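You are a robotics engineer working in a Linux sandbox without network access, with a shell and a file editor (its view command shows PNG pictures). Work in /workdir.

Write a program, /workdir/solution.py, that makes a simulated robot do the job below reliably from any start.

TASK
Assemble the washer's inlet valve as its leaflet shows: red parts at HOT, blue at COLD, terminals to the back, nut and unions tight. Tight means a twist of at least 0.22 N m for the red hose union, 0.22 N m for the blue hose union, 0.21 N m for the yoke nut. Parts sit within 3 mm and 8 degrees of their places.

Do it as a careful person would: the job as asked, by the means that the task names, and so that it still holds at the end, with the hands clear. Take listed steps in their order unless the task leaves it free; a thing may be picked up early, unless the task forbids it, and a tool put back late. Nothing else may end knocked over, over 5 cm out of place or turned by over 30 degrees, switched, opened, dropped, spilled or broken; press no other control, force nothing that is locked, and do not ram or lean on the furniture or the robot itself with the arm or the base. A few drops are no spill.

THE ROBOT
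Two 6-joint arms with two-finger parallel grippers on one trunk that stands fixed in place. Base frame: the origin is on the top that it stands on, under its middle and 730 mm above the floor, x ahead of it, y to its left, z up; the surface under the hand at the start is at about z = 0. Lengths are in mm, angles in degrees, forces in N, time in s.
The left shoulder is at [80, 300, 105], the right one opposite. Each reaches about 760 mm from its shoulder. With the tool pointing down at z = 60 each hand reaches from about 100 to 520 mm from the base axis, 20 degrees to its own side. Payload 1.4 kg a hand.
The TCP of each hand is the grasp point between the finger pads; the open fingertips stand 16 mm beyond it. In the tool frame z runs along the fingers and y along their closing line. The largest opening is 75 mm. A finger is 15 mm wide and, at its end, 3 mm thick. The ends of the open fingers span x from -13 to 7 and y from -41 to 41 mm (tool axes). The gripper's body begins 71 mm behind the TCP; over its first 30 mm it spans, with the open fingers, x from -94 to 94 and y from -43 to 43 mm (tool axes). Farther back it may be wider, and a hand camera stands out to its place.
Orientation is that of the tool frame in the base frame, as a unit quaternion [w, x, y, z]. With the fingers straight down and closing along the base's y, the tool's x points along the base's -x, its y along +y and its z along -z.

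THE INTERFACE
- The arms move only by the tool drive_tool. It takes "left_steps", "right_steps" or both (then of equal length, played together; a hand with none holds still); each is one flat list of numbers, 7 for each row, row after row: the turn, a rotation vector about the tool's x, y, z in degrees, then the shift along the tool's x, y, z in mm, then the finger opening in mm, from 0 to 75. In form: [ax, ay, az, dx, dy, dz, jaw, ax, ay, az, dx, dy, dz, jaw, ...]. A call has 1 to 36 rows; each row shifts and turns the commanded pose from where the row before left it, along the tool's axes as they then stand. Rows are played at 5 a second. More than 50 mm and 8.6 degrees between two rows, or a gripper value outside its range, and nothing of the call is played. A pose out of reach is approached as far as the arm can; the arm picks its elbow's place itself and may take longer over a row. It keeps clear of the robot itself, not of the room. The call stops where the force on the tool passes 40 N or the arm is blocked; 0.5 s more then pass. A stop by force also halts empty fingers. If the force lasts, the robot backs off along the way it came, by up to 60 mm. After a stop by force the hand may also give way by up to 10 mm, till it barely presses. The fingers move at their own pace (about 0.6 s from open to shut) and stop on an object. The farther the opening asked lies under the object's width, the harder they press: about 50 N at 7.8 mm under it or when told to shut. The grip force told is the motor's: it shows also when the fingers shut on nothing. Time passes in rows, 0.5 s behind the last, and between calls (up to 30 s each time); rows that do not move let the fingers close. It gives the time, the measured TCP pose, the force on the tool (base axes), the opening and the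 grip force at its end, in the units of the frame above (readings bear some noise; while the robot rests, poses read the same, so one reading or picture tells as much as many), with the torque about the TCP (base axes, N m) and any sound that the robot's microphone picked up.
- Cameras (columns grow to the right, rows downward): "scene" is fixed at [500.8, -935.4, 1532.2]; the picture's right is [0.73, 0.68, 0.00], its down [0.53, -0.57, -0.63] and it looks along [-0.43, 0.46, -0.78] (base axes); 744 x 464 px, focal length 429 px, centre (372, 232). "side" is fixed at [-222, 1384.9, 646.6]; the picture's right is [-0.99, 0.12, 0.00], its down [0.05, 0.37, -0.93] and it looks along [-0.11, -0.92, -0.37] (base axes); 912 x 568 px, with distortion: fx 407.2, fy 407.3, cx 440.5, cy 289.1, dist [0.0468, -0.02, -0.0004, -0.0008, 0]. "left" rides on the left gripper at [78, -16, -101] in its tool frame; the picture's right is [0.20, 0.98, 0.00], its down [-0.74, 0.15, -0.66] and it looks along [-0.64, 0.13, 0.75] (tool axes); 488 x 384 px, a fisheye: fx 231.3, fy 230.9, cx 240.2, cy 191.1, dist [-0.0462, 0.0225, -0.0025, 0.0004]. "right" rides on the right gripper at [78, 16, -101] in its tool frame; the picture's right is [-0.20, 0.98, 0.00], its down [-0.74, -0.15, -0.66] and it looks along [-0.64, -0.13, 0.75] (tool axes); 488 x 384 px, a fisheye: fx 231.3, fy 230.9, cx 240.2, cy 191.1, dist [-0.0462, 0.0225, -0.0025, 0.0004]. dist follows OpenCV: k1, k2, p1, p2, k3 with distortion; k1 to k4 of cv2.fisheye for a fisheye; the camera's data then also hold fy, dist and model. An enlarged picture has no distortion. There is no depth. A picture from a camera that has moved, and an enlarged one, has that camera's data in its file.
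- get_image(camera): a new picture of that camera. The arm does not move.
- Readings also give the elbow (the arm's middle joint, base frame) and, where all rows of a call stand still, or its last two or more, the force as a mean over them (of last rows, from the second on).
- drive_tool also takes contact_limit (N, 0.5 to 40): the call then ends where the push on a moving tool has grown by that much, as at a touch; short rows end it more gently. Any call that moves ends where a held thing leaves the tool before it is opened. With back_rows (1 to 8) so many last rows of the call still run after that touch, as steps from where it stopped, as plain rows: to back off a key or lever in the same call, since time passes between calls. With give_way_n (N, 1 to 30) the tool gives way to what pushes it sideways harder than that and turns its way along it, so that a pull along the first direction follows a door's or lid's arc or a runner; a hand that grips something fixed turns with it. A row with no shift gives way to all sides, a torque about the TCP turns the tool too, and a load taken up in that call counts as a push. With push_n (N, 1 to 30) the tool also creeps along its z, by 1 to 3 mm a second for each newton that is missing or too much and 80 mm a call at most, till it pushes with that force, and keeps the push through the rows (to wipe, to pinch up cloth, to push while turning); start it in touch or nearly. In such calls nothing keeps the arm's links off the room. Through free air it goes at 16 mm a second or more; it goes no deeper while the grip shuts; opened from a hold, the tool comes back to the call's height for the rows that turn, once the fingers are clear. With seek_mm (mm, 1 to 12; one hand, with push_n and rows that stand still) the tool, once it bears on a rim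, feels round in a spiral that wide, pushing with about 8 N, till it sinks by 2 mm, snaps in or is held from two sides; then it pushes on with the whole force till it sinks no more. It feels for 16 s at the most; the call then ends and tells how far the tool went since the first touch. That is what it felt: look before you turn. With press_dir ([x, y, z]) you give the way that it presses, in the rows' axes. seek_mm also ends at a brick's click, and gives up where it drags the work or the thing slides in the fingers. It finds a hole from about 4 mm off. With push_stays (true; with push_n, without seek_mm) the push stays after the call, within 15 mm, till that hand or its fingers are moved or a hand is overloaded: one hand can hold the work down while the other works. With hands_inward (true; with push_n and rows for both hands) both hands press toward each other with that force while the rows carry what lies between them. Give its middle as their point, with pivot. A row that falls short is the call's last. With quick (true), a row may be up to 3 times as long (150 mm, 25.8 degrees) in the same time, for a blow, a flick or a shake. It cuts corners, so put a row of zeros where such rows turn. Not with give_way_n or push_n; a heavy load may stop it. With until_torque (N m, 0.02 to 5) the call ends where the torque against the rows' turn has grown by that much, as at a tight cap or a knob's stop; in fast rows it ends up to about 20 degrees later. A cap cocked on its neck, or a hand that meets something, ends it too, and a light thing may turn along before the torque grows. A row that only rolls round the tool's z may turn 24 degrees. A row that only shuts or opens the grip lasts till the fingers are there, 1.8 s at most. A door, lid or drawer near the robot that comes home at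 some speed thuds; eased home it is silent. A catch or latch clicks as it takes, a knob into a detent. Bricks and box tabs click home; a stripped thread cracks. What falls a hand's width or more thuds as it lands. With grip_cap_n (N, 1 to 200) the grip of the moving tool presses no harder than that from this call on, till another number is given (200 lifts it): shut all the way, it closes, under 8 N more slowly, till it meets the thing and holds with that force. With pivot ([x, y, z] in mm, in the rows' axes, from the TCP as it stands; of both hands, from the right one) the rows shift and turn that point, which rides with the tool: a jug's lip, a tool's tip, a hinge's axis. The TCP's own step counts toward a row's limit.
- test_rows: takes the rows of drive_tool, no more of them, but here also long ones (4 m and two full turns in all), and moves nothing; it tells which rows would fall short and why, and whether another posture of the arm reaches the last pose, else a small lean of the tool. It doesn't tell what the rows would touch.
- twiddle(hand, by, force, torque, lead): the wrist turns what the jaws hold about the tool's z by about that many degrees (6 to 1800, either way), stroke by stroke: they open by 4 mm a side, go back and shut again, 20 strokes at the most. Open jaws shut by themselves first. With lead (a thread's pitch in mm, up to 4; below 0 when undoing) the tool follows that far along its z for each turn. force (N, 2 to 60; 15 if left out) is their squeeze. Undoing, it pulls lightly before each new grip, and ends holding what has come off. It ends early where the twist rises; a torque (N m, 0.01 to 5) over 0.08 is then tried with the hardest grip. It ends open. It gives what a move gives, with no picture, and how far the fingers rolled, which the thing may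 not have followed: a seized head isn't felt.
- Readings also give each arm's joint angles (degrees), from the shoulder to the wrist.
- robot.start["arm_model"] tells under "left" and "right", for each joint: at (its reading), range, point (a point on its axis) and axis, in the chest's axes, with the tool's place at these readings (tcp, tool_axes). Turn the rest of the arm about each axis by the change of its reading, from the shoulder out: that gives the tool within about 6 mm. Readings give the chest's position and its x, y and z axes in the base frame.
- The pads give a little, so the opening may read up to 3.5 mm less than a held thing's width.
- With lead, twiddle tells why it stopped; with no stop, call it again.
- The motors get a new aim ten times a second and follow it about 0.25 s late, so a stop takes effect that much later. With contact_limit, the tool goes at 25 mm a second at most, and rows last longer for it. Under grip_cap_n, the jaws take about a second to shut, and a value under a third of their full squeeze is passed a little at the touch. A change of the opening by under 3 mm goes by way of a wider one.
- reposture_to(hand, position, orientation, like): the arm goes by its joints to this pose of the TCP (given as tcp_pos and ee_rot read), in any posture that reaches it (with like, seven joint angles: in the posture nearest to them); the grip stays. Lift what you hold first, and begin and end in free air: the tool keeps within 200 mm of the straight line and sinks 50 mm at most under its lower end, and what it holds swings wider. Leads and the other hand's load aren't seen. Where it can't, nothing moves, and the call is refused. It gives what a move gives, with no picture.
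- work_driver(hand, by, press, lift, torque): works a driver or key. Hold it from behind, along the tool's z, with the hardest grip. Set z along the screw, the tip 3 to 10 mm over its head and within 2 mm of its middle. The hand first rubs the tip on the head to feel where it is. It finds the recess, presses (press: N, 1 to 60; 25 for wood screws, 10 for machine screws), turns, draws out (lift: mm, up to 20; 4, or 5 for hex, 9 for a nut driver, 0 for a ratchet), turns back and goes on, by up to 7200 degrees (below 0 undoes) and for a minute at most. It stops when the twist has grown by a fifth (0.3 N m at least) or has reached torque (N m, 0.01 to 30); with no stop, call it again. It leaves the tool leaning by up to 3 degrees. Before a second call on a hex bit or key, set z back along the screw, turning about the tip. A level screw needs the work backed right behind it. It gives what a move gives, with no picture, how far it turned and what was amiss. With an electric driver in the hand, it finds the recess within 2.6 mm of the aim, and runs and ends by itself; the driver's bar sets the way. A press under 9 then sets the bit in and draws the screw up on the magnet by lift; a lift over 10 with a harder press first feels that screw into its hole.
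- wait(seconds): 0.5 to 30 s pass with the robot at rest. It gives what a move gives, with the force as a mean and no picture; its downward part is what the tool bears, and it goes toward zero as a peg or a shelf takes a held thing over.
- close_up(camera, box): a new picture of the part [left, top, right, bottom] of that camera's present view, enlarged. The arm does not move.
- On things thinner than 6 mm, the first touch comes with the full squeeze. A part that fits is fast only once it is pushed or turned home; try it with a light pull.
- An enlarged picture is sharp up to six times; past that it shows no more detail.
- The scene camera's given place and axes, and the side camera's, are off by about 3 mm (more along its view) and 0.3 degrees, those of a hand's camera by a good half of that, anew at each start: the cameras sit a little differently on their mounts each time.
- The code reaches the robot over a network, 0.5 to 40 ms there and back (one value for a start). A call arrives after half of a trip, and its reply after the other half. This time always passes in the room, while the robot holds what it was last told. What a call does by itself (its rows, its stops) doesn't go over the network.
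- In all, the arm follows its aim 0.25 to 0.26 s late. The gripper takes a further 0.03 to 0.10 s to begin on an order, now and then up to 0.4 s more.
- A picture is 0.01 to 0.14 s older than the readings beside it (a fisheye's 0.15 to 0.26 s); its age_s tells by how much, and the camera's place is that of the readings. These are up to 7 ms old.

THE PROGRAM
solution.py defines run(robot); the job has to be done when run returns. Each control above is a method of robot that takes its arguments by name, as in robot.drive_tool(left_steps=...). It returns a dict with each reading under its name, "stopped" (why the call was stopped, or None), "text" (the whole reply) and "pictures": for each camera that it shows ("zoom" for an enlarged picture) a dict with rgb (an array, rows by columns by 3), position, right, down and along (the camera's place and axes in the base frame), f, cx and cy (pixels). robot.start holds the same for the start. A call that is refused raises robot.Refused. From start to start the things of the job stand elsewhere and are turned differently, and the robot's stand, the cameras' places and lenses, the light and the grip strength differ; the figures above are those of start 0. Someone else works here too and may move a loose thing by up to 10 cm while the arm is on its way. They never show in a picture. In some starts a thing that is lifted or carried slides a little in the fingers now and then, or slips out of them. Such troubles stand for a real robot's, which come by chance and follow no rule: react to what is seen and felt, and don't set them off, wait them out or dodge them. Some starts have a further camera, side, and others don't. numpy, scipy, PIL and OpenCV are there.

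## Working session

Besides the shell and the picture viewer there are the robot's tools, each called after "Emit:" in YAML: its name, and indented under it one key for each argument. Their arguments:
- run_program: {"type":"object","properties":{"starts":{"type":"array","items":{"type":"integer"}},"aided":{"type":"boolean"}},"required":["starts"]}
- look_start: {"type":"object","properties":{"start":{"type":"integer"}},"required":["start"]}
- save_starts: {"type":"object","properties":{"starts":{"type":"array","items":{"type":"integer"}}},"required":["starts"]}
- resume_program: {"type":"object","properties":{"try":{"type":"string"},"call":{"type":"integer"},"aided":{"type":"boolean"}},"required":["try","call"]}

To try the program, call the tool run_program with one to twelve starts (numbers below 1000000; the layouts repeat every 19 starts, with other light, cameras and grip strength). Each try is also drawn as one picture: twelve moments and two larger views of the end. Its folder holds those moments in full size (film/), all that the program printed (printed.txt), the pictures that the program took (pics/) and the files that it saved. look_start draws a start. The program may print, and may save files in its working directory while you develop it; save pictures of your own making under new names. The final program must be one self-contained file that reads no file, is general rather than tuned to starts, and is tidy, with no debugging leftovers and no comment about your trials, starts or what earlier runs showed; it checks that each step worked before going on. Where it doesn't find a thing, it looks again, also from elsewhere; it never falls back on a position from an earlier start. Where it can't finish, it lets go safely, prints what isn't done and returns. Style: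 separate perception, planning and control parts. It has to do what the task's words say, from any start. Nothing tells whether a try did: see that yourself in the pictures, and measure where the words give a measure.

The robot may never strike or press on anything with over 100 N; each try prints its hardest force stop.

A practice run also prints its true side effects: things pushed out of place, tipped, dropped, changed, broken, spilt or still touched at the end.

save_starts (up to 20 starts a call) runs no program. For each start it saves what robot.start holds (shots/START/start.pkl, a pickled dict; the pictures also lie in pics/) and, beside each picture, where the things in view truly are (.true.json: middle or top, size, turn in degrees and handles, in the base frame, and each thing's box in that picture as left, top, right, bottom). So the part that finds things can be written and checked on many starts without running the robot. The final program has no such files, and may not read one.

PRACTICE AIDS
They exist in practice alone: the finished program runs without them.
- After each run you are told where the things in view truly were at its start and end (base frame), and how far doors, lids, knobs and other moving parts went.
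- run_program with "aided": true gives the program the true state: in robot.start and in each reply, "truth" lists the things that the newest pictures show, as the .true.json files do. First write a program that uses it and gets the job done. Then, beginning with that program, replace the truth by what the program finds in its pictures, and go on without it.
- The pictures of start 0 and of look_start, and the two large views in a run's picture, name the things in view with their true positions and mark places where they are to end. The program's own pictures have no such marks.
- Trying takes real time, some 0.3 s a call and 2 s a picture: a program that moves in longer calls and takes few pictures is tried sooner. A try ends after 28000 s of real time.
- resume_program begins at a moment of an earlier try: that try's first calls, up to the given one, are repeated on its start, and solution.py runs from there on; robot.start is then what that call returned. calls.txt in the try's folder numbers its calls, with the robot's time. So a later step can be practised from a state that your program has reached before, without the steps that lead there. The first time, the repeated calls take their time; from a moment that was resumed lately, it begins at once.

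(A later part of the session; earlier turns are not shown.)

```bash
cd /workdir; cat src/h_planning.py src/i_transfers.py
```

```text
# =============================================================================
# Planning: free space
# =============================================================================

TALLEST_LOOSE = 62.0


@lru_cache(maxsize=None)
def hand_clouds(side, opening):
    """Points on the fingers, and on the rest of the hand with its camera."""
    tips = fingers(opening)
    near, far = tips.cloud(2.5), tips.cloud(6)
    return (np.vstack([tips.vertices, near[near[:, 2] > 2], far]),
            np.vstack([PALM.vertices, PALM.cloud(12), CAMERAS[side].vertices, CAMERAS[side].cloud(10)]))


def hand_clearance(relief, side, tools, opening, headroom=np.inf):
    tips, body = hand_clouds(side, round(opening))
    return np.minimum(relief.clearance(tools, tips, headroom), 1.5 * relief.clearance(tools, body) - 4)


def between(a, b):
    """Joint readings from one posture to another, in small steps."""
    return np.linspace(a, b, int(np.abs(b - a).max() / 1.5) + 2)


def plan_route(arm, goal, opening, relief):
    """Joint readings over the start and over a goal, between which the hand clears everything; or None.

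    The hand rises as it is, and takes on the new opening as it crosses over.
    """
    ends = np.array([arm.q, goal])
    tools, load = arm.tool_at(ends), np.vstack([FINGERTIP, arm.load_cloud()])
    tips = np.vstack([fingers(arm.jaw).vertices, fingers(opening).vertices, load])

    def leg(a, b, openings):
        path = arm.tool_at(between(a, b))
        room = np.min([relief.clearance(path, load), *(hand_clearance(relief, arm.side, path, width) for width in openings)], 0)
        return path, room, norm(np.diff(path[:, :3, 3], axis=0)) @ (1 + np.maximum(18 - room[1:], 0) ** 2 / 10)

    best, least = None, np.inf
    for height in (0, *(TALLEST_LOOSE + np.array([8, 25, 45, 70, 100, 140]))):
        lifts = np.maximum(height - apply(tools, tips)[..., 2].min(1), 0)
        above = np.where(lifts[:, None] > 1, within_limits(arm.readings_for(raised(tools, lifts))), ends)
        _, rising, rise = leg(ends[0], above[0], [arm.jaw])
        path, crossing, cross = leg(*above, {arm.jaw, opening})
        _, sinking, sink = leg(above[1], ends[1], [opening])
        under_way = path[norm(path[:, None, :2, 3] - tools[:, :2, 3]).min(1) > 20]
        clear = crossing.min() >= 5 and sinking.min() >= 0 and rising[np.argmax(rising >= 0):].min() >= 0
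        if clear and np.all(apply(under_way, tips)[..., 2] > TALLEST_LOOSE) and rise + cross + sink < least:
            best, least = above, rise + cross + sink
    return best


def lookouts(arm, point, distances, rolls, leans, cants=(0,)):
    """Tool poses whose camera has a point in the free part of its picture."""
    distance, roll, lean, cant = grid(distances, rolls, leans, cants)
    R = hand_axes(heading(point - arm_base(arm.side)) + roll, lean, cant)
    sight = arm.mount[:3, 3] + np.outer(distance, unit([-0.33, 0.1 * arm.side, 0.94]))
    return pose(point - rotate(R, sight), R)


def usable(arm, tools, relief, margin=12):
    """Which tool poses are within reach and clear of everything."""
    good = (freedom(arm.side, arm.readings_for(tools)) > 3) & (tools[:, 2, 3] > TALLEST_LOOSE + 35)
    if good.any():
        good[good] = hand_clearance(relief, arm.side, tools[good], WIDE_OPEN) >= margin
    return good


def watch_post(arm, valve, relief):
    """A tool pose from which an arm sees the seats from its own side and leaves the valve to the other."""
    distance, bearing, rise, yaw, lean, cant = grid([300, 340, 380, 420], [50, 60], [30, 38], range(-10, 60, 10),
                                                    [0, 15, 30], [-20, 0, 20])
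    eyes = apply(valve, distance[:, None] * np.c_[-cos(bearing) * cos(rise), arm.side * sin(bearing) * cos(rise), sin(rise)])
    R = hand_axes(heading(valve[:3, 0]) - arm.side * yaw, lean, cant)
    tools = pose(eyes - rotate(R, arm.mount[:3, 3]), R)
    seats = apply(valve, np.column_stack(grid([-55, 55], [-70, 0, 70], [0, 70])))
    hand = apply(inverse(valve) @ tools, np.vstack([PALM.vertices, fingers(NARROW).vertices]))
    apart = (arm.side * hand[..., 1]).min(1)
    good = usable(arm, tools, relief, 18) & arm.sees(tools, seats, NARROW).all(1) & (apart > 175)
    cost = distance - 0.5 * np.minimum(apart, 220) + 0.3 * np.abs(cant) - bearing + rise
    return tools[np.argmin(np.where(good, cost, np.inf))] if good.any() else None


def hover(arm, tool, relief):
    """A tool pose over another one with the open fingers clear of everything, as far as the arm reaches."""
    lowest = apply(tool, fingers(WIDE_OPEN).vertices)[:, 2].min()
    distances = max(TALLEST_LOOSE + 8 - lowest, 35) + np.array([[0], [20], [45]])
    tools = arm.tool_at(within_limits(arm.readings_for(backed_off(tool, distances))))
    return tools[np.argmax(np.minimum(hand_clearance(relief, arm.side, tools, WIDE_OPEN), 8))]


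def varied(arm, tools, count):
    """So many of the tool poses, as unlike each other in posture as can be, in the order of a short tour."""
    q = arm.readings_for(tools)
    chosen = [np.argmin(norm(q - arm.q))]
    while len(chosen) < min(count, len(q)):
        chosen.append(np.argmax(norm(q[:, None] - q[chosen]).min(1)))
    tour = [chosen.pop(0)]
    while chosen:
        tour.append(chosen.pop(np.argmin(norm(q[chosen] - q[tour[-1]]))))
    return tools[tour]


def search_points(bench, margin):
    """Points on and round the board at which parts may lie within reach."""
    x, y = grid(np.arange(-205 - margin, 126 + margin, 20.0), np.arange(-380 - margin, 381 + margin, 20.0))
    points = apply(bench.board, np.c_[x, y, np.zeros(len(x))])
    points[:, 2] = bench.ground.height(points) + 10.0
    reach = np.min([norm(points - arm_base(side)) for side in SIDES.values()], 0)
    return points[(points[:, 0] > 90) & (points[:, 2] < VALVE_TOP + 15) & (reach > 75) & (reach < 610)]


def in_plain_view(eyes, points):
    """Which points are near enough to each eye, and seen steeply enough."""
    rays = eyes[..., None, :] - points
    return (norm(rays) < 430) & (angle_between(rays, UP) < 42)


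def plan_look(arm, points, worth, relief, blockers):
    """The tool pose from which the camera sees the greatest worth of points, and that worth."""
    bearing, out, height, lean, roll = grid(range(-60, 46, 15), [120, 200, 280, 360, 440], [130, 190, 250],
                                            [-10, 10, 30], [-80, -40, 0, 40, 80])
    bearing, out, roll = (bearing + RANDOM.uniform(-7, 7)) * arm.side, out + RANDOM.uniform(-30, 30), roll + RANDOM.uniform(-20, 20)
    tools = pose(arm_base(arm.side) + np.c_[out * cos(bearing), out * sin(bearing), height],
                 turn('z', bearing) @ turn('y', -lean) @ turn('z', roll) @ DOWN)
    tools = tools[(np.abs(tools[:, 1, 3]) < 520) & (tools[:, 0, 3] > 130)]
    tools = tools[usable(arm, tools, relief, 18)]
    eyes, q = (tools @ arm.mount)[:, :3, 3], arm.readings_for(tools)
    seen = in_plain_view(eyes, points)
    ease = np.exp(-np.abs(q - arm.q).max(1) / 400)
    rough = np.argsort(-(seen @ worth) * ease)[:150]
    seen = seen[rough] & arm.sees(tools[rough], points, NARROW)
    best, most = None, 0.0
    for k in np.argsort(-(seen @ worth) * ease[rough])[:12]:
        i = rough[k]
        view = View.whole(arm.first_picture, tools[i] @ arm.mount, blockers + [(links(arm.side, q[i]), np.eye(4))])
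        gain = worth[seen[k]] @ view.shows(points[seen[k]]) * ease[i]
        if gain > most:
            best, most = tools[i], gain
    return best, most


# =============================================================================
# Planning: which arm takes a part how, and where to
# =============================================================================

JAW_PLAY, STROKE_PLAY = 7.0, 18.0
SPINS = np.arange(0, 360, 15)

# grip: the tool's pose in the part's frame; goal: the part's seat if final, else a pose on the board;
# stroke: how far a threaded part can be turned from there in one go.
Transfer = namedtuple('Transfer', 'arm hold grip goal final stroke', defaults=(0,))


def backed_off(tools, distance):
    """Tool poses drawn up along the planes of their finger pads."""
    closing = tools[..., :3, 1]
    return shifted(tools, distance * unit(UP - closing * closing[..., 2:]))


def efforts(arm, holds, tools, relief, lift, play=JAW_PLAY):
    """How awkward it is to hold a part at these tool poses, one row for each grip, and to rise from there."""
    lean = 180 - tilt(tools)
    good = (lean < 48) & (np.abs(tools[..., 2, 1]) < sin(30))
    room, clearance = np.zeros(good.shape), np.zeros(good.shape)
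    good[good] = joint_room(arm.readings_for(tools[good])) > 2
    room[good] = np.min([freedom(arm.side, arm.readings_for(backed_off(tools[good], up))) for up in (0, lift)], 0)
    for hold in set(holds):
        chosen = (room > 2) & np.array([other == hold for other in holds])[:, None]
        if chosen.any():
            clearance[chosen] = hand_clearance(relief, arm.side, tools[chosen], hold.width + play, headroom=-0.5)
    with np.errstate(divide='ignore'):
        return 20 / np.maximum(room - 2, 0) + 6 / np.maximum(clearance - 0.5, 0) + (lean / 20) ** 2


def seating(arm, step, seat, relief):
    """For each grip: the least effort at the seat, the part's spin there, and the stroke for a thread."""
    kind, lift = step.kind, step.entry - step.drop + 10
    spins = SPINS if step.twist else SPINS[SPINS % kind.period == 0]
    tools = raised(seat, step.drop) @ spin(spins) @ kind.grips[:, None]
    costs = efforts(arm, kind.holds, tools, relief, lift, STROKE_PLAY if step.twist else JAW_PLAY)
    if not step.twist:
        return costs.min(1), spins[costs.argmin(1)], np.zeros(len(costs))
    strokes = np.array([60, 120, 180])
    costs = np.hstack([np.max([np.roll(costs, k, 1) for k in range(stroke // 15 + 1)], 0) + 720 / stroke for stroke in strokes])
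    best = costs.argmin(1)
    return costs.min(1) - 6, spins[best % len(spins)], strokes[best // len(spins)]


def free_spots(bench, relief, count):
    """Poses on bare board that both arms reach, with the most room around them."""
    x, y = grid(np.arange(-190, 0, 6.0), np.arange(-260, 261, 6.0))
    points = apply(bench.board, np.c_[x, y, np.full(len(x), BOARD_TOP - VALVE_TOP)])
    bare = np.uint8(relief.levels[0] == BOARD_TOP)
    room = cv2.distanceTransform(bare, cv2.DIST_L2, 3)[relief.cells(points)]
    reach = np.max([norm(points - arm_base(side)) for side in SIDES.values()], 0)
    merit, spots = np.minimum(room, 45) - 0.1 * np.maximum(reach - 400, 0), []
    for _ in range(count):
        spots.append(points[np.argmax(merit)])
        merit[norm(points - spots[-1]) < 50] = -np.inf
    return pose(np.array(spots))


def set_downs(kind, grips):
    """For each grip, the most upright pose in which the hand can put a part on a level, and its tilt."""
    lean = arctan(grips[:, 2, 0], -grips[:, 2, 2])
    tipped = np.sign(lean) * np.maximum(np.abs(lean) - 35, 0)
    return grounded(kind, pose(R=rotation(grips[:, :3, 1] * -tipped[:, None]))), np.abs(tipped)


def pinches(part):
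    """Grips from any side on a part as it lies, good enough to carry it, and their holds."""
    hold, axes = part.kind.holds[-1], hand_axes(*grid(SPINS, range(-45, 46, 15)))
    tips = pose(apply(part.pose, [0, 0, (hold.low + hold.high) / 2]), axes) @ pose([0, 0, 3.5])
    grips, holds = [], []
    for tool in inverse(part.pose) @ tips @ pose(-FINGERTIP):
        x, y, _ = apply(inverse(tool), part.kind.cloud).T
        y = y[(-22 < x) & (x < 9)]
        grips.append(tool @ pose([0, (y.min() + y.max()) / 2, 0]))
        holds.append(hold._replace(width=2 * np.ceil(np.ptp(y) / 2), exact=False))
    return np.array(grips), holds


class TransferPlanner:
    """Finds the easiest way to a part's seat, or else to a spot on the board from which there is one.

    The favourite arm is preferred, and after each mishap other grips are.
    """

    def __init__(self, arms, bench, part, step, mishaps, favourite):
        self.arms, self.bench, self.part, self.kind, self.seat = arms, bench, part, part.kind, bench.seat(step)
        self.relief, self.mishaps, self.favourite = Relief(bench.shapes(without=part)), mishaps, favourite
        self.alike = spin(SPINS[SPINS % self.kind.period == 0])
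        self.picks = {arm: self.pick_efforts(arm, part.pose) for arm in arms}
        self.seatings = {arm: seating(arm, step, self.seat, self.relief) for arm in arms}
        self.set_down, tipped = set_downs(self.kind, self.kind.grips)
        self.toppling = 4 + (tipped / self.kind.tipping) ** 2 * 30 + 20 * (tipped > 0.8 * self.kind.tipping)
        self.toppling[tipped > max(tilt(part.pose) - 30, 0)] = np.inf

    def best(self):
        """The transfer to begin with, or None."""
        options = []
        for ways, good_enough in ((self.seating, 10), (self.standing_up, 50), (self.moving_over, np.inf)):
            options += ways()
            if min(cost for cost, _ in options) < good_enough:
                return min(options, key=lambda option: option[0] - 5 * (option[1].arm is self.favourite))[1]
        return None

    def pick_efforts(self, arm, place):
        return efforts(arm, self.kind.holds, place @ self.alike @ self.kind.grips[:, None], self.relief, 40)

    def whims(self, arm, count):
        return 2 * self.mishaps * np.random.default_rng([self.mishaps, self.arms.index(arm)]).random(count)

    def option(self, arm, costs, goals, final):
        """The cost and the transfer of the best grip, given each grip's cost after the pick and its goal."""
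        costs = costs + self.picks[arm].min(1) + self.whims(arm, len(costs))
        i = np.argmin(costs)
        spun = self.alike[self.picks[arm][i].argmin()]
        return costs[i], Transfer(arm, self.kind.holds[i], spun @ self.kind.grips[i], goals[i] @ inverse(spun), final,
                                  self.seatings[arm][2][i])

    def seating(self):
        return [self.option(arm, costs, self.seat @ spin(spins), True) for arm, (costs, spins, _) in self.seatings.items()]

    def standing_up(self):
        kind = self.kind
        for spot in free_spots(self.bench, self.relief, 2):
            stands = spot @ spin(SPINS)
            onward = np.min([efforts(arm, kind.holds, stands @ kind.grips[:, None], self.relief, 40) + costs[:, None]
                             for arm, (costs, _, _) in self.seatings.items()], (0, 1))
            onward = np.tile(onward.reshape(len(self.alike), -1).min(0), len(self.alike))
            for arm in self.arms:
                costs = efforts(arm, kind.holds, stands @ (self.set_down @ kind.grips)[:, None], self.relief, 20) + onward
                yield self.option(arm, costs.min(1) + self.toppling, stands[costs.argmin(1)] @ self.set_down, False)

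    def moving_over(self):
        """Laying the part down as it lies now, at a spot and in a heading where it is easier to take."""
        part, (grips, holds) = self.part, pinches(self.part)
        places = free_spots(self.bench, self.relief, 1) @ spin(SPINS[::2]) @ grounded(part.kind, pose(R=part.pose[:3, :3]))
        onward = np.array([min((self.pick_efforts(arm, place).min(1) + np.minimum(self.toppling + 12, costs)).min()
                               for arm, (costs, _, _) in self.seatings.items()) for place in places])
        skew = np.minimum(((90 - angle_between(grips[:, :3, 1], UP)) / 12) ** 2, 15)
        for arm in self.arms:
            picks = efforts(arm, holds, part.pose @ grips[:, None], self.relief, 30)[:, 0] + skew + self.whims(arm, len(skew))
            costs = picks[:, None] + efforts(arm, holds, places @ grips[:, None], self.relief, 20) + onward + 10
            i, j = np.unravel_index(costs.argmin(), costs.shape)
            yield costs[i, j], Transfer(arm, holds[i], grips[i], places[j], False)


def plan_set_down(arm, bench, relief):
    """A tool pose that puts the part in the hand on bare board, or None."""
    grip = inverse(arm.load_pose)
    tools = (free_spots(bench, relief, 3)[:, None] @ spin(SPINS) @ set_downs(arm.load.kind, grip[None])[0] @ grip).reshape(-1, 4, 4)
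    good = freedom(arm.side, arm.readings_for(np.array([tools, raised(tools, 20)]))).min(0) > 2
    good &= hand_clearance(relief, arm.side, tools, arm.opening + JAW_PLAY, headroom=-2) >= 2
    return tools[np.argmin(np.where(good, norm(arm.readings_for(tools) - arm.q), np.inf))] if good.any() else None


def roomy_opening(arm, tool, width, relief):
    """The widest of some openings round a part that leaves the fingers clear of its neighbours."""
    for play in (28, 20, 13):
        if hand_clearance(relief, arm.side, tool[None], width + play + 6, headroom=-0.5)[0] > 0:
            return width + play
    return width + JAW_PLAY
```

```bash
cd /workdir; cat src/j_arm.py src/l_hands.py
```

```text
# =============================================================================
# Control: one arm with its gripper and camera
# =============================================================================

class Trouble(Exception):
    """Something did not come off."""


class Arm:
    """Its tool poses are true ones: read poses set right by the calibration and by a local correction."""

    def __init__(self, robot, name, calibration):
        self.robot, self.name, self.side, self.calibration = robot, name, SIDES[name], calibration
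        self.reading, self.jaw, self.correction = robot.start, WIDE_OPEN, np.eye(4)
        self.load, self.load_pose, self.load_width = None, None, 0.0
        self.first_picture = robot.start['pictures'][name]
        self.lens = Lens.of(self.first_picture)
        self.mount = camera_mount(self.first_picture, self.read_pose, self.opening)

    def read(self, what):
        return np.asarray(self.reading[f'{self.name}_{what}'], float)

    @property
    def read_pose(self):
        return pose(self.read('tcp_pos'), Rotation.from_quat(np.roll(self.read('ee_rot'), -1)).as_matrix())

    @property
    def q(self):
        return joints(self.side, self.read_pose)

    @property
    def tool(self):
        return self.tool_at(self.q)

    @property
    def opening(self):
        return float(self.read('gripper_width'))

    def twist_about(self, axis):
        """The torque on the tool about an upright axis, in N m."""
        lever = (self.tool - axis)[:3, 3] / 1000
        return (self.read('ft_torque') + np.cross(lever, self.read('contact_force')))[2]

    def tool_at(self, q):
        return self.correction @ self.calibration.tool(self.side, q)

    def readings_for(self, tool):
        return self.calibration.readings(self.side, inverse(self.correction) @ tool)

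    def load_cloud(self):
        """Points on the part in the hand, in the tool frame."""
        return np.zeros((0, 3)) if self.load is None else apply(self.load_pose, self.load.kind.cloud)

    def hand(self):
        return [(fingers(self.opening, margin=0.5), self.tool), (PALM, self.tool)]

    def body(self):
        return self.hand() + [(CAMERAS[self.side], self.tool), (links(self.side, self.q), np.eye(4))]

    def sees(self, tools, points, opening):
        """For each tool pose, which points are well inside the picture and clear of the fingers."""
        view = View.whole(self.first_picture, self.mount, [(fingers(opening, margin=2), np.eye(4)), (PALM, np.eye(4))])
        view.valid = cv2.erode(view.valid, np.ones((25, 25)), borderValue=0)
        return view.shows(apply(inverse(tools), points).reshape(-1, 3)).reshape(len(tools), -1)

    def close_up(self, point, width):
        """An enlarged view that spans about this many mm around a point."""
        camera = self.tool @ self.mount
        local = apply(inverse(camera), point)
        half = np.clip(self.lens.f[0] * np.arctan(width / 2 / norm(local)), 41, 150)
        aside = self.lens.project(local) - self.lens.centre
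        middle = self.lens.centre + unit(aside) * min(norm(aside), 265 - 1.2 * half)
        middle = np.clip(middle, half, np.array(self.first_picture['rgb'].shape[1::-1]) - half)
        reply = self.robot.close_up(camera=self.name, box=[int(v) for v in (*(middle - half), *(middle + half))])
        return View.enlarged(reply['pictures']['zoom'], camera, self.hand())

    def play(self, path, **options):
        """Plays one row for each set of joint readings in the path. Only a move that feels its way may be stopped."""
        poses = forward(self.side, np.vstack([self.q, path]))
        steps = inverse(poses[:-1]) @ poses[1:]
        rows = np.c_[rotation_vector(steps[:, :3, :3]), steps[:, :3, 3], np.full(len(steps), self.jaw)].round(4)
        for first in range(0, len(rows), 36):
            steps = {f'{self.name}_steps': rows[first:first + 36].ravel().tolist()}
            self.reading = self.robot.drive_tool(**steps, **options)
            if self.load:
                self.load.pose = self.tool @ self.load_pose
                if self.opening < self.load_width - 6:
                    self.load = None
                    raise Trouble('it slipped out of the fingers')
            if self.reading['stopped']:
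                if options.keys() & {'contact_limit', 'until_torque', 'push_n'}:
                    return
                raise Trouble(self.reading['stopped'])

    def rows_along(self, way, stride, sweep=8.0):
        """Joint readings along way(shares), no more than stride mm and sweep degrees apart."""
        poses = forward(self.side, way(np.linspace(0, 1, 33)))
        steps = difference(poses[1:], poses[:-1])
        count = int(32 * max(norm(steps[:, :3]).max() / stride, norm(steps[:, 3:]).max() / sweep)) + 1
        return way(np.linspace(0, 1, count + 1)[1:])

    def travel(self, stops):
        path, here = [], self.q
        for stop in stops:
            if norm(stop - here) > 0.1:
                path += [*self.rows_along(lambda shares: here + np.outer(shares, stop - here), 45), stop]
                here = stop
        self.play(path)

    def follow(self, tools_at, stride, sweep=8.0, rest=1, **options):
        """Moves the tool along the poses tools_at(shares), and rests for some rows."""
        path = self.rows_along(lambda shares: self.readings_for(tools_at(shares)), stride, sweep)
        if joint_room(path).min() < min(joint_room(self.q), 0) - 0.5:
            raise Trouble('a move is out of reach')
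        self.play([*path] + [path[-1]] * rest, **options)

    def line(self, goal, stride=20, **options):
        """Moves the tool straight to a pose."""
        start = self.tool
        step = difference(goal, start)
        self.follow(lambda shares: nudged(start, np.outer(shares, step)), stride, **options)

    def swivel(self, axis, degrees, lift=0.0, **options):
        """Turns the tool about an upright axis; the lift comes early on."""
        start = inverse(axis) @ self.tool
        self.follow(lambda shares: raised(axis @ spin(degrees * shares) @ start, lift * np.minimum(5 * shares, 1)), 20, **options)

    def settle(self, goal, within, tries=4, **options):
        """Repeats a short move until the readings show the tool close to a pose."""
        for _ in range(tries):
            off = difference(goal, self.tool)
            if norm(off[:3] * [1, 1, 0.6]) < within and norm(off[3:]) < 1.2:
                return
            self.line(goal, **options)

    def pushing(self, force):
        """The options that make a move press straight down."""
        lower = inverse(self.read_pose) @ forward(self.side, self.readings_for(raised(self.tool, -10)))
        return {'push_n': force, 'press_dir': unit(lower[:3, 3]).tolist()}

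    def press(self, force, **options):
        self.play([self.q] * 5, **self.pushing(force), **options)

    def rise(self, height):
        """Draws the tool up between its finger pads' planes, as far as the arm reaches."""
        start = self.tool
        path = self.rows_along(lambda shares: within_limits(self.readings_for(backed_off(start, height * shares[:, None]))), 15)
        self.play([*path, path[-1]])

    def squeeze(self, force):
        self.jaw = 0.0
        self.play([self.q] * 2, grip_cap_n=force)

    def take(self, part, load_pose):
        self.load, self.load_pose, self.load_width = part, load_pose, self.opening

    def let_go(self, opening):
        self.jaw, self.load = min(opening, WIDE_OPEN), None
        self.play([self.q], grip_cap_n=200)


class Station:
    """The two arms at the bench, and their moves through free space."""

    PARKED = np.array([25.0, -20, 105, 70, 0, 0])

    def __init__(self, robot):
        self.calibration, self.bench, self.watcher = Calibration(), None, None
        self.arms = [Arm(robot, name, self.calibration) for name in SIDES]

    def other(self, arm):
        return self.arms[arm is self.arms[0]]

    def relief(self, arm):
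        """All that an arm and its load have to keep clear of."""
        shapes = self.bench.shapes(without=arm.load) if self.bench else [(STAND, np.eye(4))]
        return Relief(shapes + self.other(arm).body())

    def go(self, arm, tool, opening=None):
        """Takes a hand to a pose, and to another opening if one is given."""
        if self.watcher is arm:
            self.watcher = None
        goal, opening = arm.readings_for(tool), arm.jaw if opening is None else opening
        above = plan_route(arm, goal, opening, self.relief(arm)) if freedom(arm.side, goal) > -1 else None
        if above is None:
            raise Trouble('there is no clear way')
        stops = [*above, goal]
        if opening != arm.jaw:
            arm.travel([stops.pop(0)])
            arm.jaw = opening
        arm.travel(stops)

    def park(self, arm):
        q = self.PARKED * [arm.side, 1, 1, 1, 1, 1]
        if norm(arm.q - q) > 8:
            self.go(arm, arm.tool_at(q))

    def post(self, arm):
        """Takes an arm to where it watches the other's work at the valve."""
        if self.watcher is not arm:
            arm.correction = np.eye(4)
            tool = watch_post(arm, self.bench.valve, Relief(self.bench.fixtures()))
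            if tool is None:
                raise Trouble('there is no place to watch the valve from')
            if norm(difference(tool, arm.tool)) > 10:
                self.go(arm, tool, NARROW)


# =============================================================================
# Control: picking, fitting and screwing
# =============================================================================

TIGHTNESS = 2.0


class Hands:
    """The moves that touch parts. Each raises Trouble unless it is seen or felt to have worked."""

    def __init__(self, station, scout):
        self.station, self.scout = station, scout

    @property
    def bench(self):
        return self.station.bench

    def pick(self, part, transfer, lift):
        """Takes up a part that the hand hovers over."""
        arm, hold, grip = transfer[:3]
        if norm(difference(backed_off(part.pose @ grip, 7), arm.tool)[3:]) > 10:
            self.station.go(arm, hover(arm, part.pose @ grip, self.station.relief(arm)))
            self.scout.confirm(arm, part)
        arm.let_go(roomy_opening(arm, part.pose @ grip, hold.width, Relief(self.bench.shapes(without=part))))
        arm.line(backed_off(part.pose @ grip, 30))
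        for _ in range(3):
            arm.line(backed_off(part.pose @ grip, 7), stride=12, rest=3)
            expected = part.middle
            if not self.scout.measure(arm, part, doubt((2.5, 2.5, 1.5), (0.5, 0.5, 3) if tilt(part.pose) < 3 else 2.5)):
                raise Trouble('it is not where it was')
            if norm(part.middle - expected) < 3:
                break
        arm.line(part.pose @ grip, contact_limit=12)
        if norm(difference(part.pose @ grip, arm.tool)[:3]) > 10:
            raise Trouble('something is in the way of the fingers')
        arm.settle(part.pose @ grip, 0.8, contact_limit=12)
        arm.squeeze(hold.squeeze)
        if not (hold.width - 5 if hold.exact else 6) < arm.opening < hold.width + 3.5:
            raise Trouble('the grip failed')
        slid = difference(inverse(arm.tool) @ part.pose, inverse(grip)) * [1, 0, 1, 0, 1, 0]
        arm.take(part, nudged(inverse(grip), slid))
        arm.rise(lift)
        if hold.exact:
            self.check_load(arm)

    @staticmethod
    def play_in_hand(arm):
        """How a part may have shifted between the finger pads."""
        return doubt((1.5, 0.3, 1.5), (1, 5, 1), arm.tool)

    def check_load(self, arm):
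        if not self.scout.measure(arm, arm.load, self.play_in_hand(arm)):
            raise Trouble('it is not in the hand as it should be')
        arm.load_pose = inverse(arm.tool) @ arm.load.pose

    def set_down(self, arm, tool):
        """Puts the part in the hand on the board, with the tool at about this pose."""
        self.station.go(arm, raised(tool, 8))
        arm.line(raised(tool, -6), stride=3, contact_limit=7)
        arm.press(3)
        if tilt(arm.load.pose) < arm.load.kind.tipping:
            arm.load.pose = upright(arm.load.pose)
        arm.let_go(arm.opening + 12)
        arm.rise(40)

    def free(self, arm):
        """Empties a hand without harm, and takes it up."""
        if arm.load:
            arm.rise(45)
            tool = plan_set_down(arm, self.bench, self.station.relief(arm))
            if tool is None:
                raise Trouble('there is no place to put it down')
            self.station.park(self.station.other(arm))
            self.set_down(arm, tool)
        elif arm.tool[2, 3] < 140:
            arm.let_go(max(arm.jaw, arm.opening + 10))
            arm.rise(40)

    def bring(self, step, transfer):
        self.station.go(transfer.arm, raised(transfer.goal @ inverse(transfer.arm.load_pose), step.entry + 10))

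    def aim(self, arm, step, height):
        """The tool pose that has the part in the hand on its way in at some height, turned no more than it has to be."""
        place, period = self.bench.way_in(step, height), step.kind.period
        spun = heading((inverse(place) @ upright(arm.load.pose))[:3, 0])
        return place @ spin(spun if period < 90 else spun - wrap(spun, period)) @ inverse(arm.load_pose)

    def insert(self, step, transfer):
        """Brings the part in the hand down onto its seat, or onto its thread."""
        arm, part, home = transfer.arm, transfer.arm.load, step.drop + step.thread + 1.5
        for attempt in range(7):
            if not self.scout.measure_at_valve(arm, part, self.play_in_hand(arm) + doubt(1, 1)):
                raise Trouble('it is not in the hand as it should be')
            height = min(self.bench.height_over_seat(part, step), step.entry)
            if height < home:
                return
            for gap in (6, 4, 2.2, 0.8):
                goal = self.aim(arm, step, height + gap)
                arm.line(goal)
                if gap < 6 and norm(difference(arm.tool, goal)[:2]) < 0.4:
                    break
            goal = self.aim(arm, step, step.drop or step.thread - 3)
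            arm.line(goal, stride=4, contact_limit=min(15, 2 * transfer.hold.squeeze))
            if not step.drop:
                arm.press(7)
                if attempt and self.bench.height_over_seat(part, step) > home + 2:
                    arm.press(8, seek_mm=2.5)
        raise Trouble('it does not go in')

    def withdraw(self, step, transfer):
        arm, top = transfer.arm, self.bench.seat(step)[2, 3] + step.kind.height
        arm.let_go(transfer.hold.width + JAW_PLAY + 3)
        arm.rise(max(top - apply(arm.tool, fingers(arm.jaw).vertices)[:, 2].min(), 0) + 15)

    def screw(self, part, step, transfer):
        """Turns a part down its thread, stroke by stroke, until it is tight."""
        arm, stroke, bench = transfer.arm, transfer.stroke, self.bench
        start = spin(heading((inverse(bench.seat(step)) @ transfer.goal)[:3, 0]))
        height = bench.height_over_seat(part, step)
        for number in range(int((step.thread + 5) / step.pitch * 360 / stroke)):
            if arm.load is None:
                part.pose = raised(bench.seat(step) @ start, height)
                if number % 3 == 1 and self.scout.measure_at_valve(arm, part, doubt((0.5, 0.5, 1.5), (1, 1, 6))):
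                    height = bench.height_over_seat(part, step)
                arm.settle(raised(bench.seat(step) @ start, height) @ transfer.grip, 1.0, contact_limit=12)
                arm.squeeze(transfer.hold.squeeze)
                arm.take(part, inverse(transfer.grip))
            if self.turn_down(arm, step, stroke, height < 1 + step.pitch * stroke / 360):
                return
            height -= step.pitch * stroke / 360
            arm.let_go(transfer.hold.width + STROKE_PLAY)
            back = difference(bench.seat(step) @ start @ transfer.grip, arm.tool)[5] % 360
            arm.swivel(bench.seat(step), back if back < 270 else back - 360, lift=6, until_torque=0.3)
        raise Trouble('it does not get tight')

    def turn_down(self, arm, step, stroke, gently):
        """One clockwise stroke. Tells whether it made the part tight."""
        seat, start = self.bench.seat(step), arm.tool

        def left():
            return stroke - (20 - difference(arm.tool, start)[5]) % 360 + 20

        for _ in range(8):
            if left() > 4:
                arm.swivel(seat, -left(), sweep=4 if gently else 8, rest=0, until_torque=0.2, **arm.pushing(4))
            for _ in range(12 if left() > 4 else 0):
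                arm.swivel(seat, -2.5, rest=2, **arm.pushing(8))
                if arm.twist_about(seat) > step.twist * TIGHTNESS:
                    return True
                if arm.twist_about(seat) < 0.13 or left() < 4:
                    break
        return False
```

```bash
cd /workdir; cat src/k_scout.py src/m_job.py; cat dev/tail_log.py
```

```text
# =============================================================================
# Control: looking for things and at them
# =============================================================================

SURE, TRUSTED = 0.35, 0.45


class Scout:
    """Takes the cameras to where they are needed, and keeps the bench up to date with what they see."""

    def __init__(self, station):
        self.station, self.lost, self.valve_astray = station, set(), False

    @property
    def bench(self):
        return self.station.bench

    def get_bearings(self):
        """Finds the valve with each arm, and learns that arm's errors from views in many postures."""
        station, calibration = self.station, self.station.calibration
        for arm in station.arms:
            fit = self.seek_valve(arm)
            calibration.learn(arm.side, arm.q, fit)
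            station.bench = Bench(calibration.valve)
            tools = lookouts(arm, calibration.valve[:3, 3], [200, 240, 290], [-70, -35, 0, 35, 70], [0, 12, 25], [-20, 0, 20])
            for tool in varied(arm, tools[usable(arm, tools, station.relief(arm), 18) & (tools[:, 2, 3] > 135)], 7):
                station.go(arm, tool)
                view = arm.close_up(calibration.valve[:3, 3], 230)
                fit = best_fit(VALVE, calibration.valve, [view], doubt(8, 2.5), 0.7, (8, 4, 2, 1, 0.6))
                if fit.score > 0.5:
                    calibration.learn(arm.side, arm.q, fit)
            station.bench = Bench(calibration.valve)
            station.park(arm)

    def seek_valve(self, arm):
        middle = self.bench.valve[:3, 3] if self.bench else np.array([380.0, 0.0, VALVE_TOP])
        for x, y in ((0, 0), (0, 80), (0, -80), (-60, 40), (-60, -40), (0, 170), (0, -170), (-120, 100), (-120, -100)):
            point = middle + [x, y, 0]
            tools = lookouts(arm, point, [330, 290], [0], [12, 24])
            for tool in tools[usable(arm, tools, self.station.relief(arm))][:1]:
                self.station.go(arm, tool, WIDE_OPEN)
                fit = find_valve(arm.close_up(point, 360), self.bench.assembly() if self.bench else VALVE)
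                if fit:
                    return fit
        raise Trouble('the valve is not to be found')

    def find_valve_again(self):
        arm = max(self.station.arms, key=lambda arm: arm.side * self.bench.valve[1, 3])
        self.station.park(self.station.other(arm))
        arm.correction = np.eye(4)
        self.bench.move_valve(self.seek_valve(arm).pose)
        self.valve_astray = False

    def search(self, kinds, near=None):
        """Looks for missing parts of some kinds: first round a place, then on the board and ever farther off it."""
        points = search_points(self.bench, 180)
        areas = [] if near is None else [points[norm((points - near)[:, :2]) < radius] for radius in (50, 140)]
        for area in [*areas, search_points(self.bench, 80), points]:
            self.survey(area, lambda: not set(kinds) & set(self.bench.missing(TRUSTED)))
            if not set(kinds) & set(self.bench.missing()):
                return

    def survey(self, points, enough):
        """Looks at all the points that can be seen, or till there is enough."""
        station, worth = self.station, np.ones(len(points))
        for arm in sorted(station.arms, key=lambda arm: -arm.side * points[:, 1].sum()):
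            other = station.other(arm)
            own = norm(points - arm_base(arm.side)) < norm(points - arm_base(other.side)) + 30
            if worth @ own < 1 or enough():
                continue
            station.park(other)
            arm.correction = np.eye(4)
            for _ in range(10):
                tool, gain = plan_look(arm, points[own], worth[own], station.relief(arm), self.high_things(arm))
                if gain < 1.2 or enough():
                    break
                station.go(arm, tool, NARROW)
                self.look_round(arm, points, worth, own)

    def high_things(self, arm):
        return self.station.other(arm).body() + [(STAND, np.eye(4)), (self.bench.assembly(), self.bench.valve)]

    def look_round(self, arm, points, worth, own):
        """Examines enlarged views of the points that are in sight, and takes the worth off them."""
        blockers = self.high_things(arm) + [(links(arm.side, arm.q), np.eye(4))]
        camera = arm.tool @ arm.mount
        sighted = in_plain_view(camera[:3, 3], points) & arm.sees(arm.tool[None], points, arm.jaw)[0]
        wanted = sighted & own & View.whole(arm.first_picture, camera, blockers).shows(points) & (worth > 0)
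        tried = []
        while wanted.sum() > 1:
            near = norm(points[wanted, None] - points[wanted]) < 110
            middle = points[wanted][near[near.sum(1).argmax()]].mean(0)
            view = arm.close_up(middle, 260)
            self.examine(arm, view, middle, points, self.bench.missing(TRUSTED), tried)
            view = view.behind(blockers)
            seen = sighted & np.all([view.shows(points + [*shift, 0]) for shift in 12 * np.r_[np.eye(2), -np.eye(2)]], 0)
            worth[wanted & (norm(points - middle) < 110)] *= 0.3
            worth[seen] = 0
            wanted &= ~seen & (norm(points - middle) >= 110)

    def examine(self, arm, view, middle, area, sought, tried):
        """Takes a closer look at each unknown thing that a view shows in an area, and enters the parts among them."""
        bench, arms = self.bench, self.station.other(arm).body() + [(links(arm.side, arm.q), np.eye(4))]
        for point in unexplained(view.behind(arms), middle, bench):
            far = view.eye + (point - view.eye) * view.eye[2] / (view.eye[2] - point[2])
            on_valve = not view.behind([(VALVE, bench.valve)]).shows(far[None])[0]
            kinds = [kind for kind in sought if not on_valve or kind in self.lost and kind in bench.missing()]
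            known = [(thing.kind.shape, thing.pose) for thing in bench.things]
            if (not kinds or norm((area - point)[:, :2]).min() > 25 or any(norm(point - other) < 14 for other in tried)
                    or not view.behind(known).shows(far + 6 * np.r_[np.eye(3), -np.eye(3)]).all()
                    or not arm.sees(arm.tool[None], point[None], arm.jaw).all()):
                continue
            tried.append(point)
            found = recognise(arm.close_up(point, 100).behind(arms), point, kinds, bench, known)
            if found:
                bench.enter(found)

    def confirm(self, arm, part):
        """Finds a part anew from over its place, and any unknown thing beside it."""
        bench, middle = self.bench, part.middle
        view = arm.close_up(middle, 100 + part.kind.shape.radius)
        others = [(thing.kind.shape, thing.pose) for thing in bench.things if thing is not part] + [(VALVE, bench.valve)]
        found = recognise(view, middle, [part.kind], bench, others, part, leeway=40)
        if found is None:
            raise Trouble('it is not where it was')
        part.pose, part.trust = part.kind.respun(found.pose, part.pose), max(part.trust, found.trust)
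        self.examine(arm, view, middle, middle + 40 * np.r_[np.eye(3), -np.eye(3)], KINDS, [])

    def find_again(self, part, step):
        """Finds a part after a mishap: over its seat if it was near that, else wherever it has got to."""
        bench, station, place = self.bench, self.station, part.middle
        if norm((place - bench.seat(step)[:3, 3])[:2]) < 25:
            arm = min(station.arms, key=lambda arm: norm(arm.tool[:3, 3] - place))
            self.look_at_seat(arm, step)
            last = part.pose
            for guess in (bench.seat(step) @ spin(heading((inverse(bench.valve) @ last)[:3, 0])), last):
                part.pose = guess
                if self.measure_at_valve(arm, part, doubt((2, 2, 4), 6), 0.45):
                    return
        bench.forget([thing for thing in bench.things if thing is part or not thing.step and norm(thing.middle - place) < 50])
        self.lost.add(part.kind)
        self.search([part.kind], place)

    def look_at_seat(self, arm, step):
        station, point = self.station, self.bench.seat(step)[:3, 3]
        station.post(station.other(arm))
        tools = lookouts(arm, point, [220, 250], [-70, -35, 0, 35, 70], [0, 12, 25])
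        tools = tools[usable(arm, tools, station.relief(arm)) & arm.sees(tools, point[None], WIDE_OPEN)[:, 0]]
        if len(tools):
            station.go(arm, varied(arm, tools, 1)[0], WIDE_OPEN)

    def measure(self, arm, part, covariance):
        """Sets a part's pose right by a close view. Tells whether it was there."""
        view = arm.close_up(part.middle, part.kind.shape.radius * 2.4 + 25).behind(self.bench.shapes(without=part))
        return self.adopt(part, best_fit(part.kind.shape, part.pose, [view], covariance, 0.8), SURE)

    @staticmethod
    def adopt(part, fit, least):
        if fit.score < least:
            return False
        part.pose = fit.pose
        return True

    def anchored_view(self, arm, part, width):
        """A close view of a part at the valve, after setting the arm right by what it sees of the valve."""
        station, bench = self.station, self.bench
        view = arm.close_up(part.middle, max(width, part.kind.shape.radius * 2.4)).behind(station.other(arm).body())
        around = view.behind([(part.kind.shape, part.pose)])
        fit = Fit(bench.assembly(part), bench.valve, [around], doubt(1.5, 0.3), (3, 1.5, 0.8, 0.5))
        if fit.score < 0.5:
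            wider = best_fit(bench.assembly(part), bench.valve, [around], doubt((6, 6, 1.5), (0.3, 0.3, 3)), 1, (3, 1.5, 0.8, 0.5))
            fit = wider if wider.score > max(fit.score + 0.05, SURE) else fit
        if fit.score < 0.28:
            self.valve_astray = True
            raise Trouble('the valve is not where it was')
        off = difference(fit.pose, bench.valve)
        if station.watcher is arm and (norm(off[:2]) > 1.5 or abs(off[5]) > 0.8):
            bench.move_valve(fit.pose)
        correction = bench.valve @ inverse(fit.pose)
        arm.correction, view.camera = correction @ arm.correction, correction @ view.camera
        return view

    def views_at_valve(self, worker, part):
        """A close view of a part at the valve from each hand."""
        station, watcher = self.station, self.station.other(worker)
        station.post(watcher)
        views = [self.anchored_view(watcher, part, 150), self.anchored_view(worker, part, 110)][::-1]
        station.watcher = watcher
        load = [] if worker.load in (None, part) else [(worker.load.kind.shape, worker.tool @ worker.load_pose)]
        for view in views:
            view.blockers = worker.body() + watcher.body() + load
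        return views

    def measure_at_valve(self, worker, part, covariance, least=SURE):
        """Sets a part's pose right by a view from each hand. Tells whether it was there."""
        views = [view.behind([(self.bench.assembly(part), self.bench.valve)]) for view in self.views_at_valve(worker, part)]
        if worker.load is part:
            part.pose = worker.tool @ worker.load_pose
        found = self.adopt(part, best_fit(part.kind.shape, part.pose, views, covariance, 0.7), least)
        if worker.load is part:
            worker.load_pose = inverse(worker.tool) @ part.pose
        return found
# =============================================================================
# The job
# =============================================================================

class Job:
    """Works through the leaflet's steps in their order, and gets over mishaps."""

    MOST_MISHAPS = 7

    def __init__(self, robot):
        self.station = Station(robot)
        self.scout = Scout(self.station)
        self.hands = Hands(self.station, self.scout)
        self.part, self.mishaps = None, Counter()

    @property
    def bench(self):
        return self.station.bench

    def do(self):
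        self.scout.get_bearings()
        self.scout.survey(search_points(self.bench, 80), lambda: not self.bench.missing(TRUSTED))
        muddled = False
        while step := self.bench.next_step():
            try:
                if muddled:
                    self.recover(step)
                muddled = False
                self.install(step)
            except Trouble as trouble:
                print(f'{step.name}: {trouble}')
                self.mishaps[step], muddled = self.mishaps[step] + 1, True
                if self.mishaps[step] > self.MOST_MISHAPS:
                    return

    def install(self, step):
        bench, hands = self.bench, self.hands
        part = self.part = self.choose(step)
        if step.thread or not bench.is_seated(part, step):
            if bench.is_seated(part, step, step.thread):
                transfer = self.return_to_thread(part, step)
            else:
                transfer = self.fetch(part, step)
                hands.bring(step, transfer)
                self.check_base(step, transfer.arm)
                hands.insert(step, transfer)
            if step.thread:
                hands.screw(part, step, transfer)
            hands.withdraw(step, transfer)
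            part.pose = bench.seat(step) @ spin(heading((inverse(bench.valve) @ part.pose)[:3, 0]))
            if not (self.scout.measure_at_valve(transfer.arm, part, doubt(1.5, 3)) and bench.is_seated(part, step)):
                raise Trouble('it does not sit in its place')
        part.step, self.part = step, None

    def check_base(self, step, arm):
        """Makes sure that the part which this step's part goes onto is still in its place."""
        base = step.onto and self.bench.fitted(step.onto)
        if base and not (self.scout.measure_at_valve(arm, base, doubt(1, 2)) and self.bench.is_seated(base, step.onto)):
            base.step, self.part = None, base
            raise Trouble(f'the {base.kind.name} under it is out of place')

    def choose(self, step):
        """The loose part to use for a step: one that is at the seat already, else the one most to the seat's side."""
        if not self.bench.candidates(step.kind):
            self.scout.search([step.kind])
        if not self.bench.candidates(step.kind):
            raise Trouble('the part is not to be found')
        seat = self.bench.seat(step)[:3, 3]
        return min(self.bench.candidates(step.kind),
                   key=lambda part: (norm((part.middle - seat)[:2]) > 25, -part.middle[1] * step.seat[1, 3]))

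    def plan(self, part, step, favourite=None):
        transfer = TransferPlanner(self.station.arms, self.bench, part, step, self.mishaps[step], favourite).best()
        if transfer is None:
            raise Trouble('there is no way to take it')
        return transfer

    def hover_over(self, part, transfer):
        """Gets the other arm out of the way, and takes the planned one over a part."""
        arm, other = transfer.arm, self.station.other(transfer.arm)
        if transfer.final and (part.middle - self.bench.valve[:3, 3])[1] * other.side < 60:
            self.station.post(other)
        else:
            self.station.park(other)
        arm.correction = np.eye(4)
        self.station.go(arm, hover(arm, part.pose @ transfer.grip, self.station.relief(arm)), WIDE_OPEN)

    def fetch(self, part, step):
        """Gets a part into a hand in a grip that can seat it, by way of the board if need be."""
        for _ in range(6):
            first = self.plan(part, step)
            self.hover_over(part, first)
            seen = part.pose
            self.scout.confirm(first.arm, part)
            transfer = self.plan(part, step, first.arm)
            if (transfer.arm, transfer.final) != (first.arm, first.final) or np.abs(difference(part.pose, seen)).max() > 12:
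                continue
            at_valve = norm((part.middle - self.bench.seat(step)[:3, 3])[:2]) < 25
            self.hands.pick(part, transfer, step.entry + 10 if at_valve else 25)
            if transfer.final:
                return transfer
            self.station.park(self.station.other(transfer.arm))
            self.hands.set_down(transfer.arm, transfer.goal @ inverse(transfer.arm.load_pose))
        raise Trouble('it cannot be brought into the right grip')

    def return_to_thread(self, part, step):
        part.pose = upright(part.pose)
        transfer = self.plan(part, step)
        part.pose = raised(transfer.goal, difference(part.pose, transfer.goal)[2])
        self.hover_over(part, transfer)
        self.scout.views_at_valve(transfer.arm, part)
        transfer.arm.let_go(transfer.hold.width + STROKE_PLAY)
        transfer.arm.settle(backed_off(part.pose @ transfer.grip, 25), 2)
        return transfer

    def recover(self, step):
        """Frees the hands, and finds out where the part in work is now."""
        for arm in self.station.arms:
            if arm.load and self.bench.is_seated(arm.load, step, step.thread):
                arm.let_go(arm.opening + JAW_PLAY)
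            self.hands.free(arm)
        if self.scout.valve_astray:
            self.scout.find_valve_again()
        if self.part in self.bench.things:
            self.scout.find_again(self.part, step)

    def finish(self):
        """Leaves the hands empty and clear, and tells what is not done."""
        for arm in self.station.arms:
            try:
                self.hands.free(arm)
                self.station.park(arm)
            except Trouble as trouble:
                print(f'{arm.name} arm: {trouble}')
        undone = [step.name for step in STEPS if not (self.bench and self.bench.fitted(step))]
        print('Not done: ' + ', '.join(undone) if undone else 'The valve is assembled.')


def run(robot):
    job = Job(robot)
    try:
        job.do()
    except (Trouble, robot.Refused) as trouble:
        print(f'Stopped: {trouble}')
    job.finish()


# ---- development only ----
import pickle, time, traceback
np.set_printoptions(precision=2, suppress=True, linewidth=170)
LOG, NCALL, CALLS, STACK, T0 = [], [0], [], ['-'], time.time()
say, OUT = print, open('out.txt', 'w')
def print(*a): say(*a, file=OUT, flush=True)
class Spy:
    def __init__(s, robot):
        s.robot, s.start, s.Refused, s.base, s.t = robot, robot.start, robot.Refused, 0, 0
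        s.truth = robot.start.get('truth', []); SPY.append(s)
    def __getattr__(s, name):
        def call(**kw):
            NCALL[0] += 1
            s.last = r = getattr(s.robot, name)(**kw)
            if 't' in r: s.t = r['t']
            if 'pictures' in r and r['pictures']: s.truth = r.get('truth', [])
            if r.get('stopped'): print('      [%d] stopped:' % (s.base + NCALL[0]), 'touch' if 'as much as was asked' in r['stopped'] else r['stopped'][:110])
            lines = [l for l in r.get('text', '').split('\n') if not l.startswith(('left_', 'right_', 't:', 'chest')) and 'joints allow' not in l and 'stops so far' not in l and l != r.get('stopped')]
            if lines and name not in ('get_image', 'close_up'): print('      [%d]' % (s.base + NCALL[0]), name, ' | '.join(lines)[:300])
            return r
        return call
SPY, STATION = [], []
def info(arm): return f"F {arm.read('contact_force')} M {arm.read('ft_torque')} w {arm.opening} ff {arm.read('finger_force')}"
def wrap_method(cls, name, after=None, before=None, tag=False):
    method = getattr(cls, name)
    def wrapped(self, *a, **k):
        if tag: STACK.append(name)
        try:
            state = before(self, *a, **k) if before else None
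            r = method(self, *a, **k)
            if after: after(self, r, state, *a, **k)
            return r
        finally:
            if tag: STACK.pop()
    setattr(cls, name, wrapped)
def _picture(arm, v, _, *a):
    data = dict(list(arm.robot.last['pictures'].values())[0])
    del data['rgb']
    b = STATION[0].bench; o = STATION[0].other(arm)
    LOG.append(dict(tag=STACK[-1], data=data, side=arm.side, q=arm.q, opening=arm.opening, mount=arm.mount, tool=arm.tool, call=NCALL[0], t=arm.robot.t,
                    other=(o.q, o.tool, o.opening), valve=b and b.valve, board=b and b.board, truth=arm.robot.last.get('truth'), args=a, fits=[],
                    things=b and [(t.kind.name, t.pose, t.step and STEPS.index(t.step)) for t in b.things]))
    v.index = len(LOG) - 1
wrap_method(Arm, 'close_up', _picture)
wrap_method(Station, '__init__', lambda s, *a: STATION.append(s))
def _line(arm, r, _, goal, *a, **k):
    if STACK[-1] in ('insert', 'set_down', 'screw') or k.get('contact_limit'): print('     line', STACK[-1], difference(arm.tool, goal), info(arm))
wrap_method(Arm, 'line', _line)
wrap_method(Arm, 'squeeze', lambda arm, *a: print('     shut', info(arm)))
wrap_method(Arm, 'swivel', lambda arm, r, T, axis, deg, **k: print('     swivel', round(deg, 1), '->', round(difference(arm.tool, T)[5], 1), 'twist', round(arm.twist_about(axis), 2), info(arm), arm.load and difference(arm.load.pose, axis)[:3]), lambda arm, *a, **k: arm.tool)
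_best_fit = best_fit
def best_fit(shape, guess, views, *a):
    f = _best_fit(shape, guess, views, *a)
    name = ([k.name for k in KINDS if k.shape is shape] + ['valve'])[0]
    idx = [getattr(v, 'index', -1) for v in views]
    print('    fit', STACK[-1], name, idx, round(f.score, 2), difference(f.pose, guess))
    for v in views:
        if hasattr(v, 'index'): LOG[v.index]['fits'].append((name, f.pose, v.camera, f.score, idx))
    return f
_recognise = recognise
def recognise(view, point, kinds, bench, known, hints=None, leeway=10):
    t = time.time(); f = _recognise(view, point, kinds, bench, known, hints, leeway); r = f and (f.kind, f.pose); e = LOG[view.index]; e['found'] = r and (r[0].name, r[1]); e['kinds'] = [k.name for k in kinds]; e['hints'] = hints and hints.pose
    if r: e['fits'].append((r[0].name, r[1], view.camera, f.trust, [view.index]))
    print('    recognise', view.index, point.round(), r and (r[0].name, r[1][:3, 3].round(1), round(tilt(r[1])), round(float(e['fits'][-1][3]), 2)), f'{time.time() - t:.1f}s')
    return f
def _anch(self, arm, part, width, f=Scout.anchored_view):
    c, V = arm.correction, self.bench.valve; v = f(self, arm, part, width)
    print('    anchor', arm.name, v.index, difference(arm.correction @ inverse(c) @ V, V), 'VALVE MOVED %s' % difference(self.bench.valve, V) if V is not self.bench.valve else '')
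    return v
Scout.anchored_view = _anch
for _n in ('get_bearings', 'survey', 'examine', 'confirm', 'find_again'): wrap_method(Scout, _n, tag=True)
for _n in ('install', 'check_base', 'recover'): wrap_method(Job, _n, tag=True)
for _n in ('pick', 'check_load', 'set_down', 'insert', 'withdraw', 'screw'): wrap_method(Hands, _n, tag=True)
def clock(): return f'call {NCALL[0]} t {SPY[0].t} real {time.time() - T0:.0f} cpu {time.process_time():.0f} pics {len(LOG)}'
def dump(**more):
    pickle.dump(dict(log=LOG, **more), open('log.pkl', 'wb'))
```

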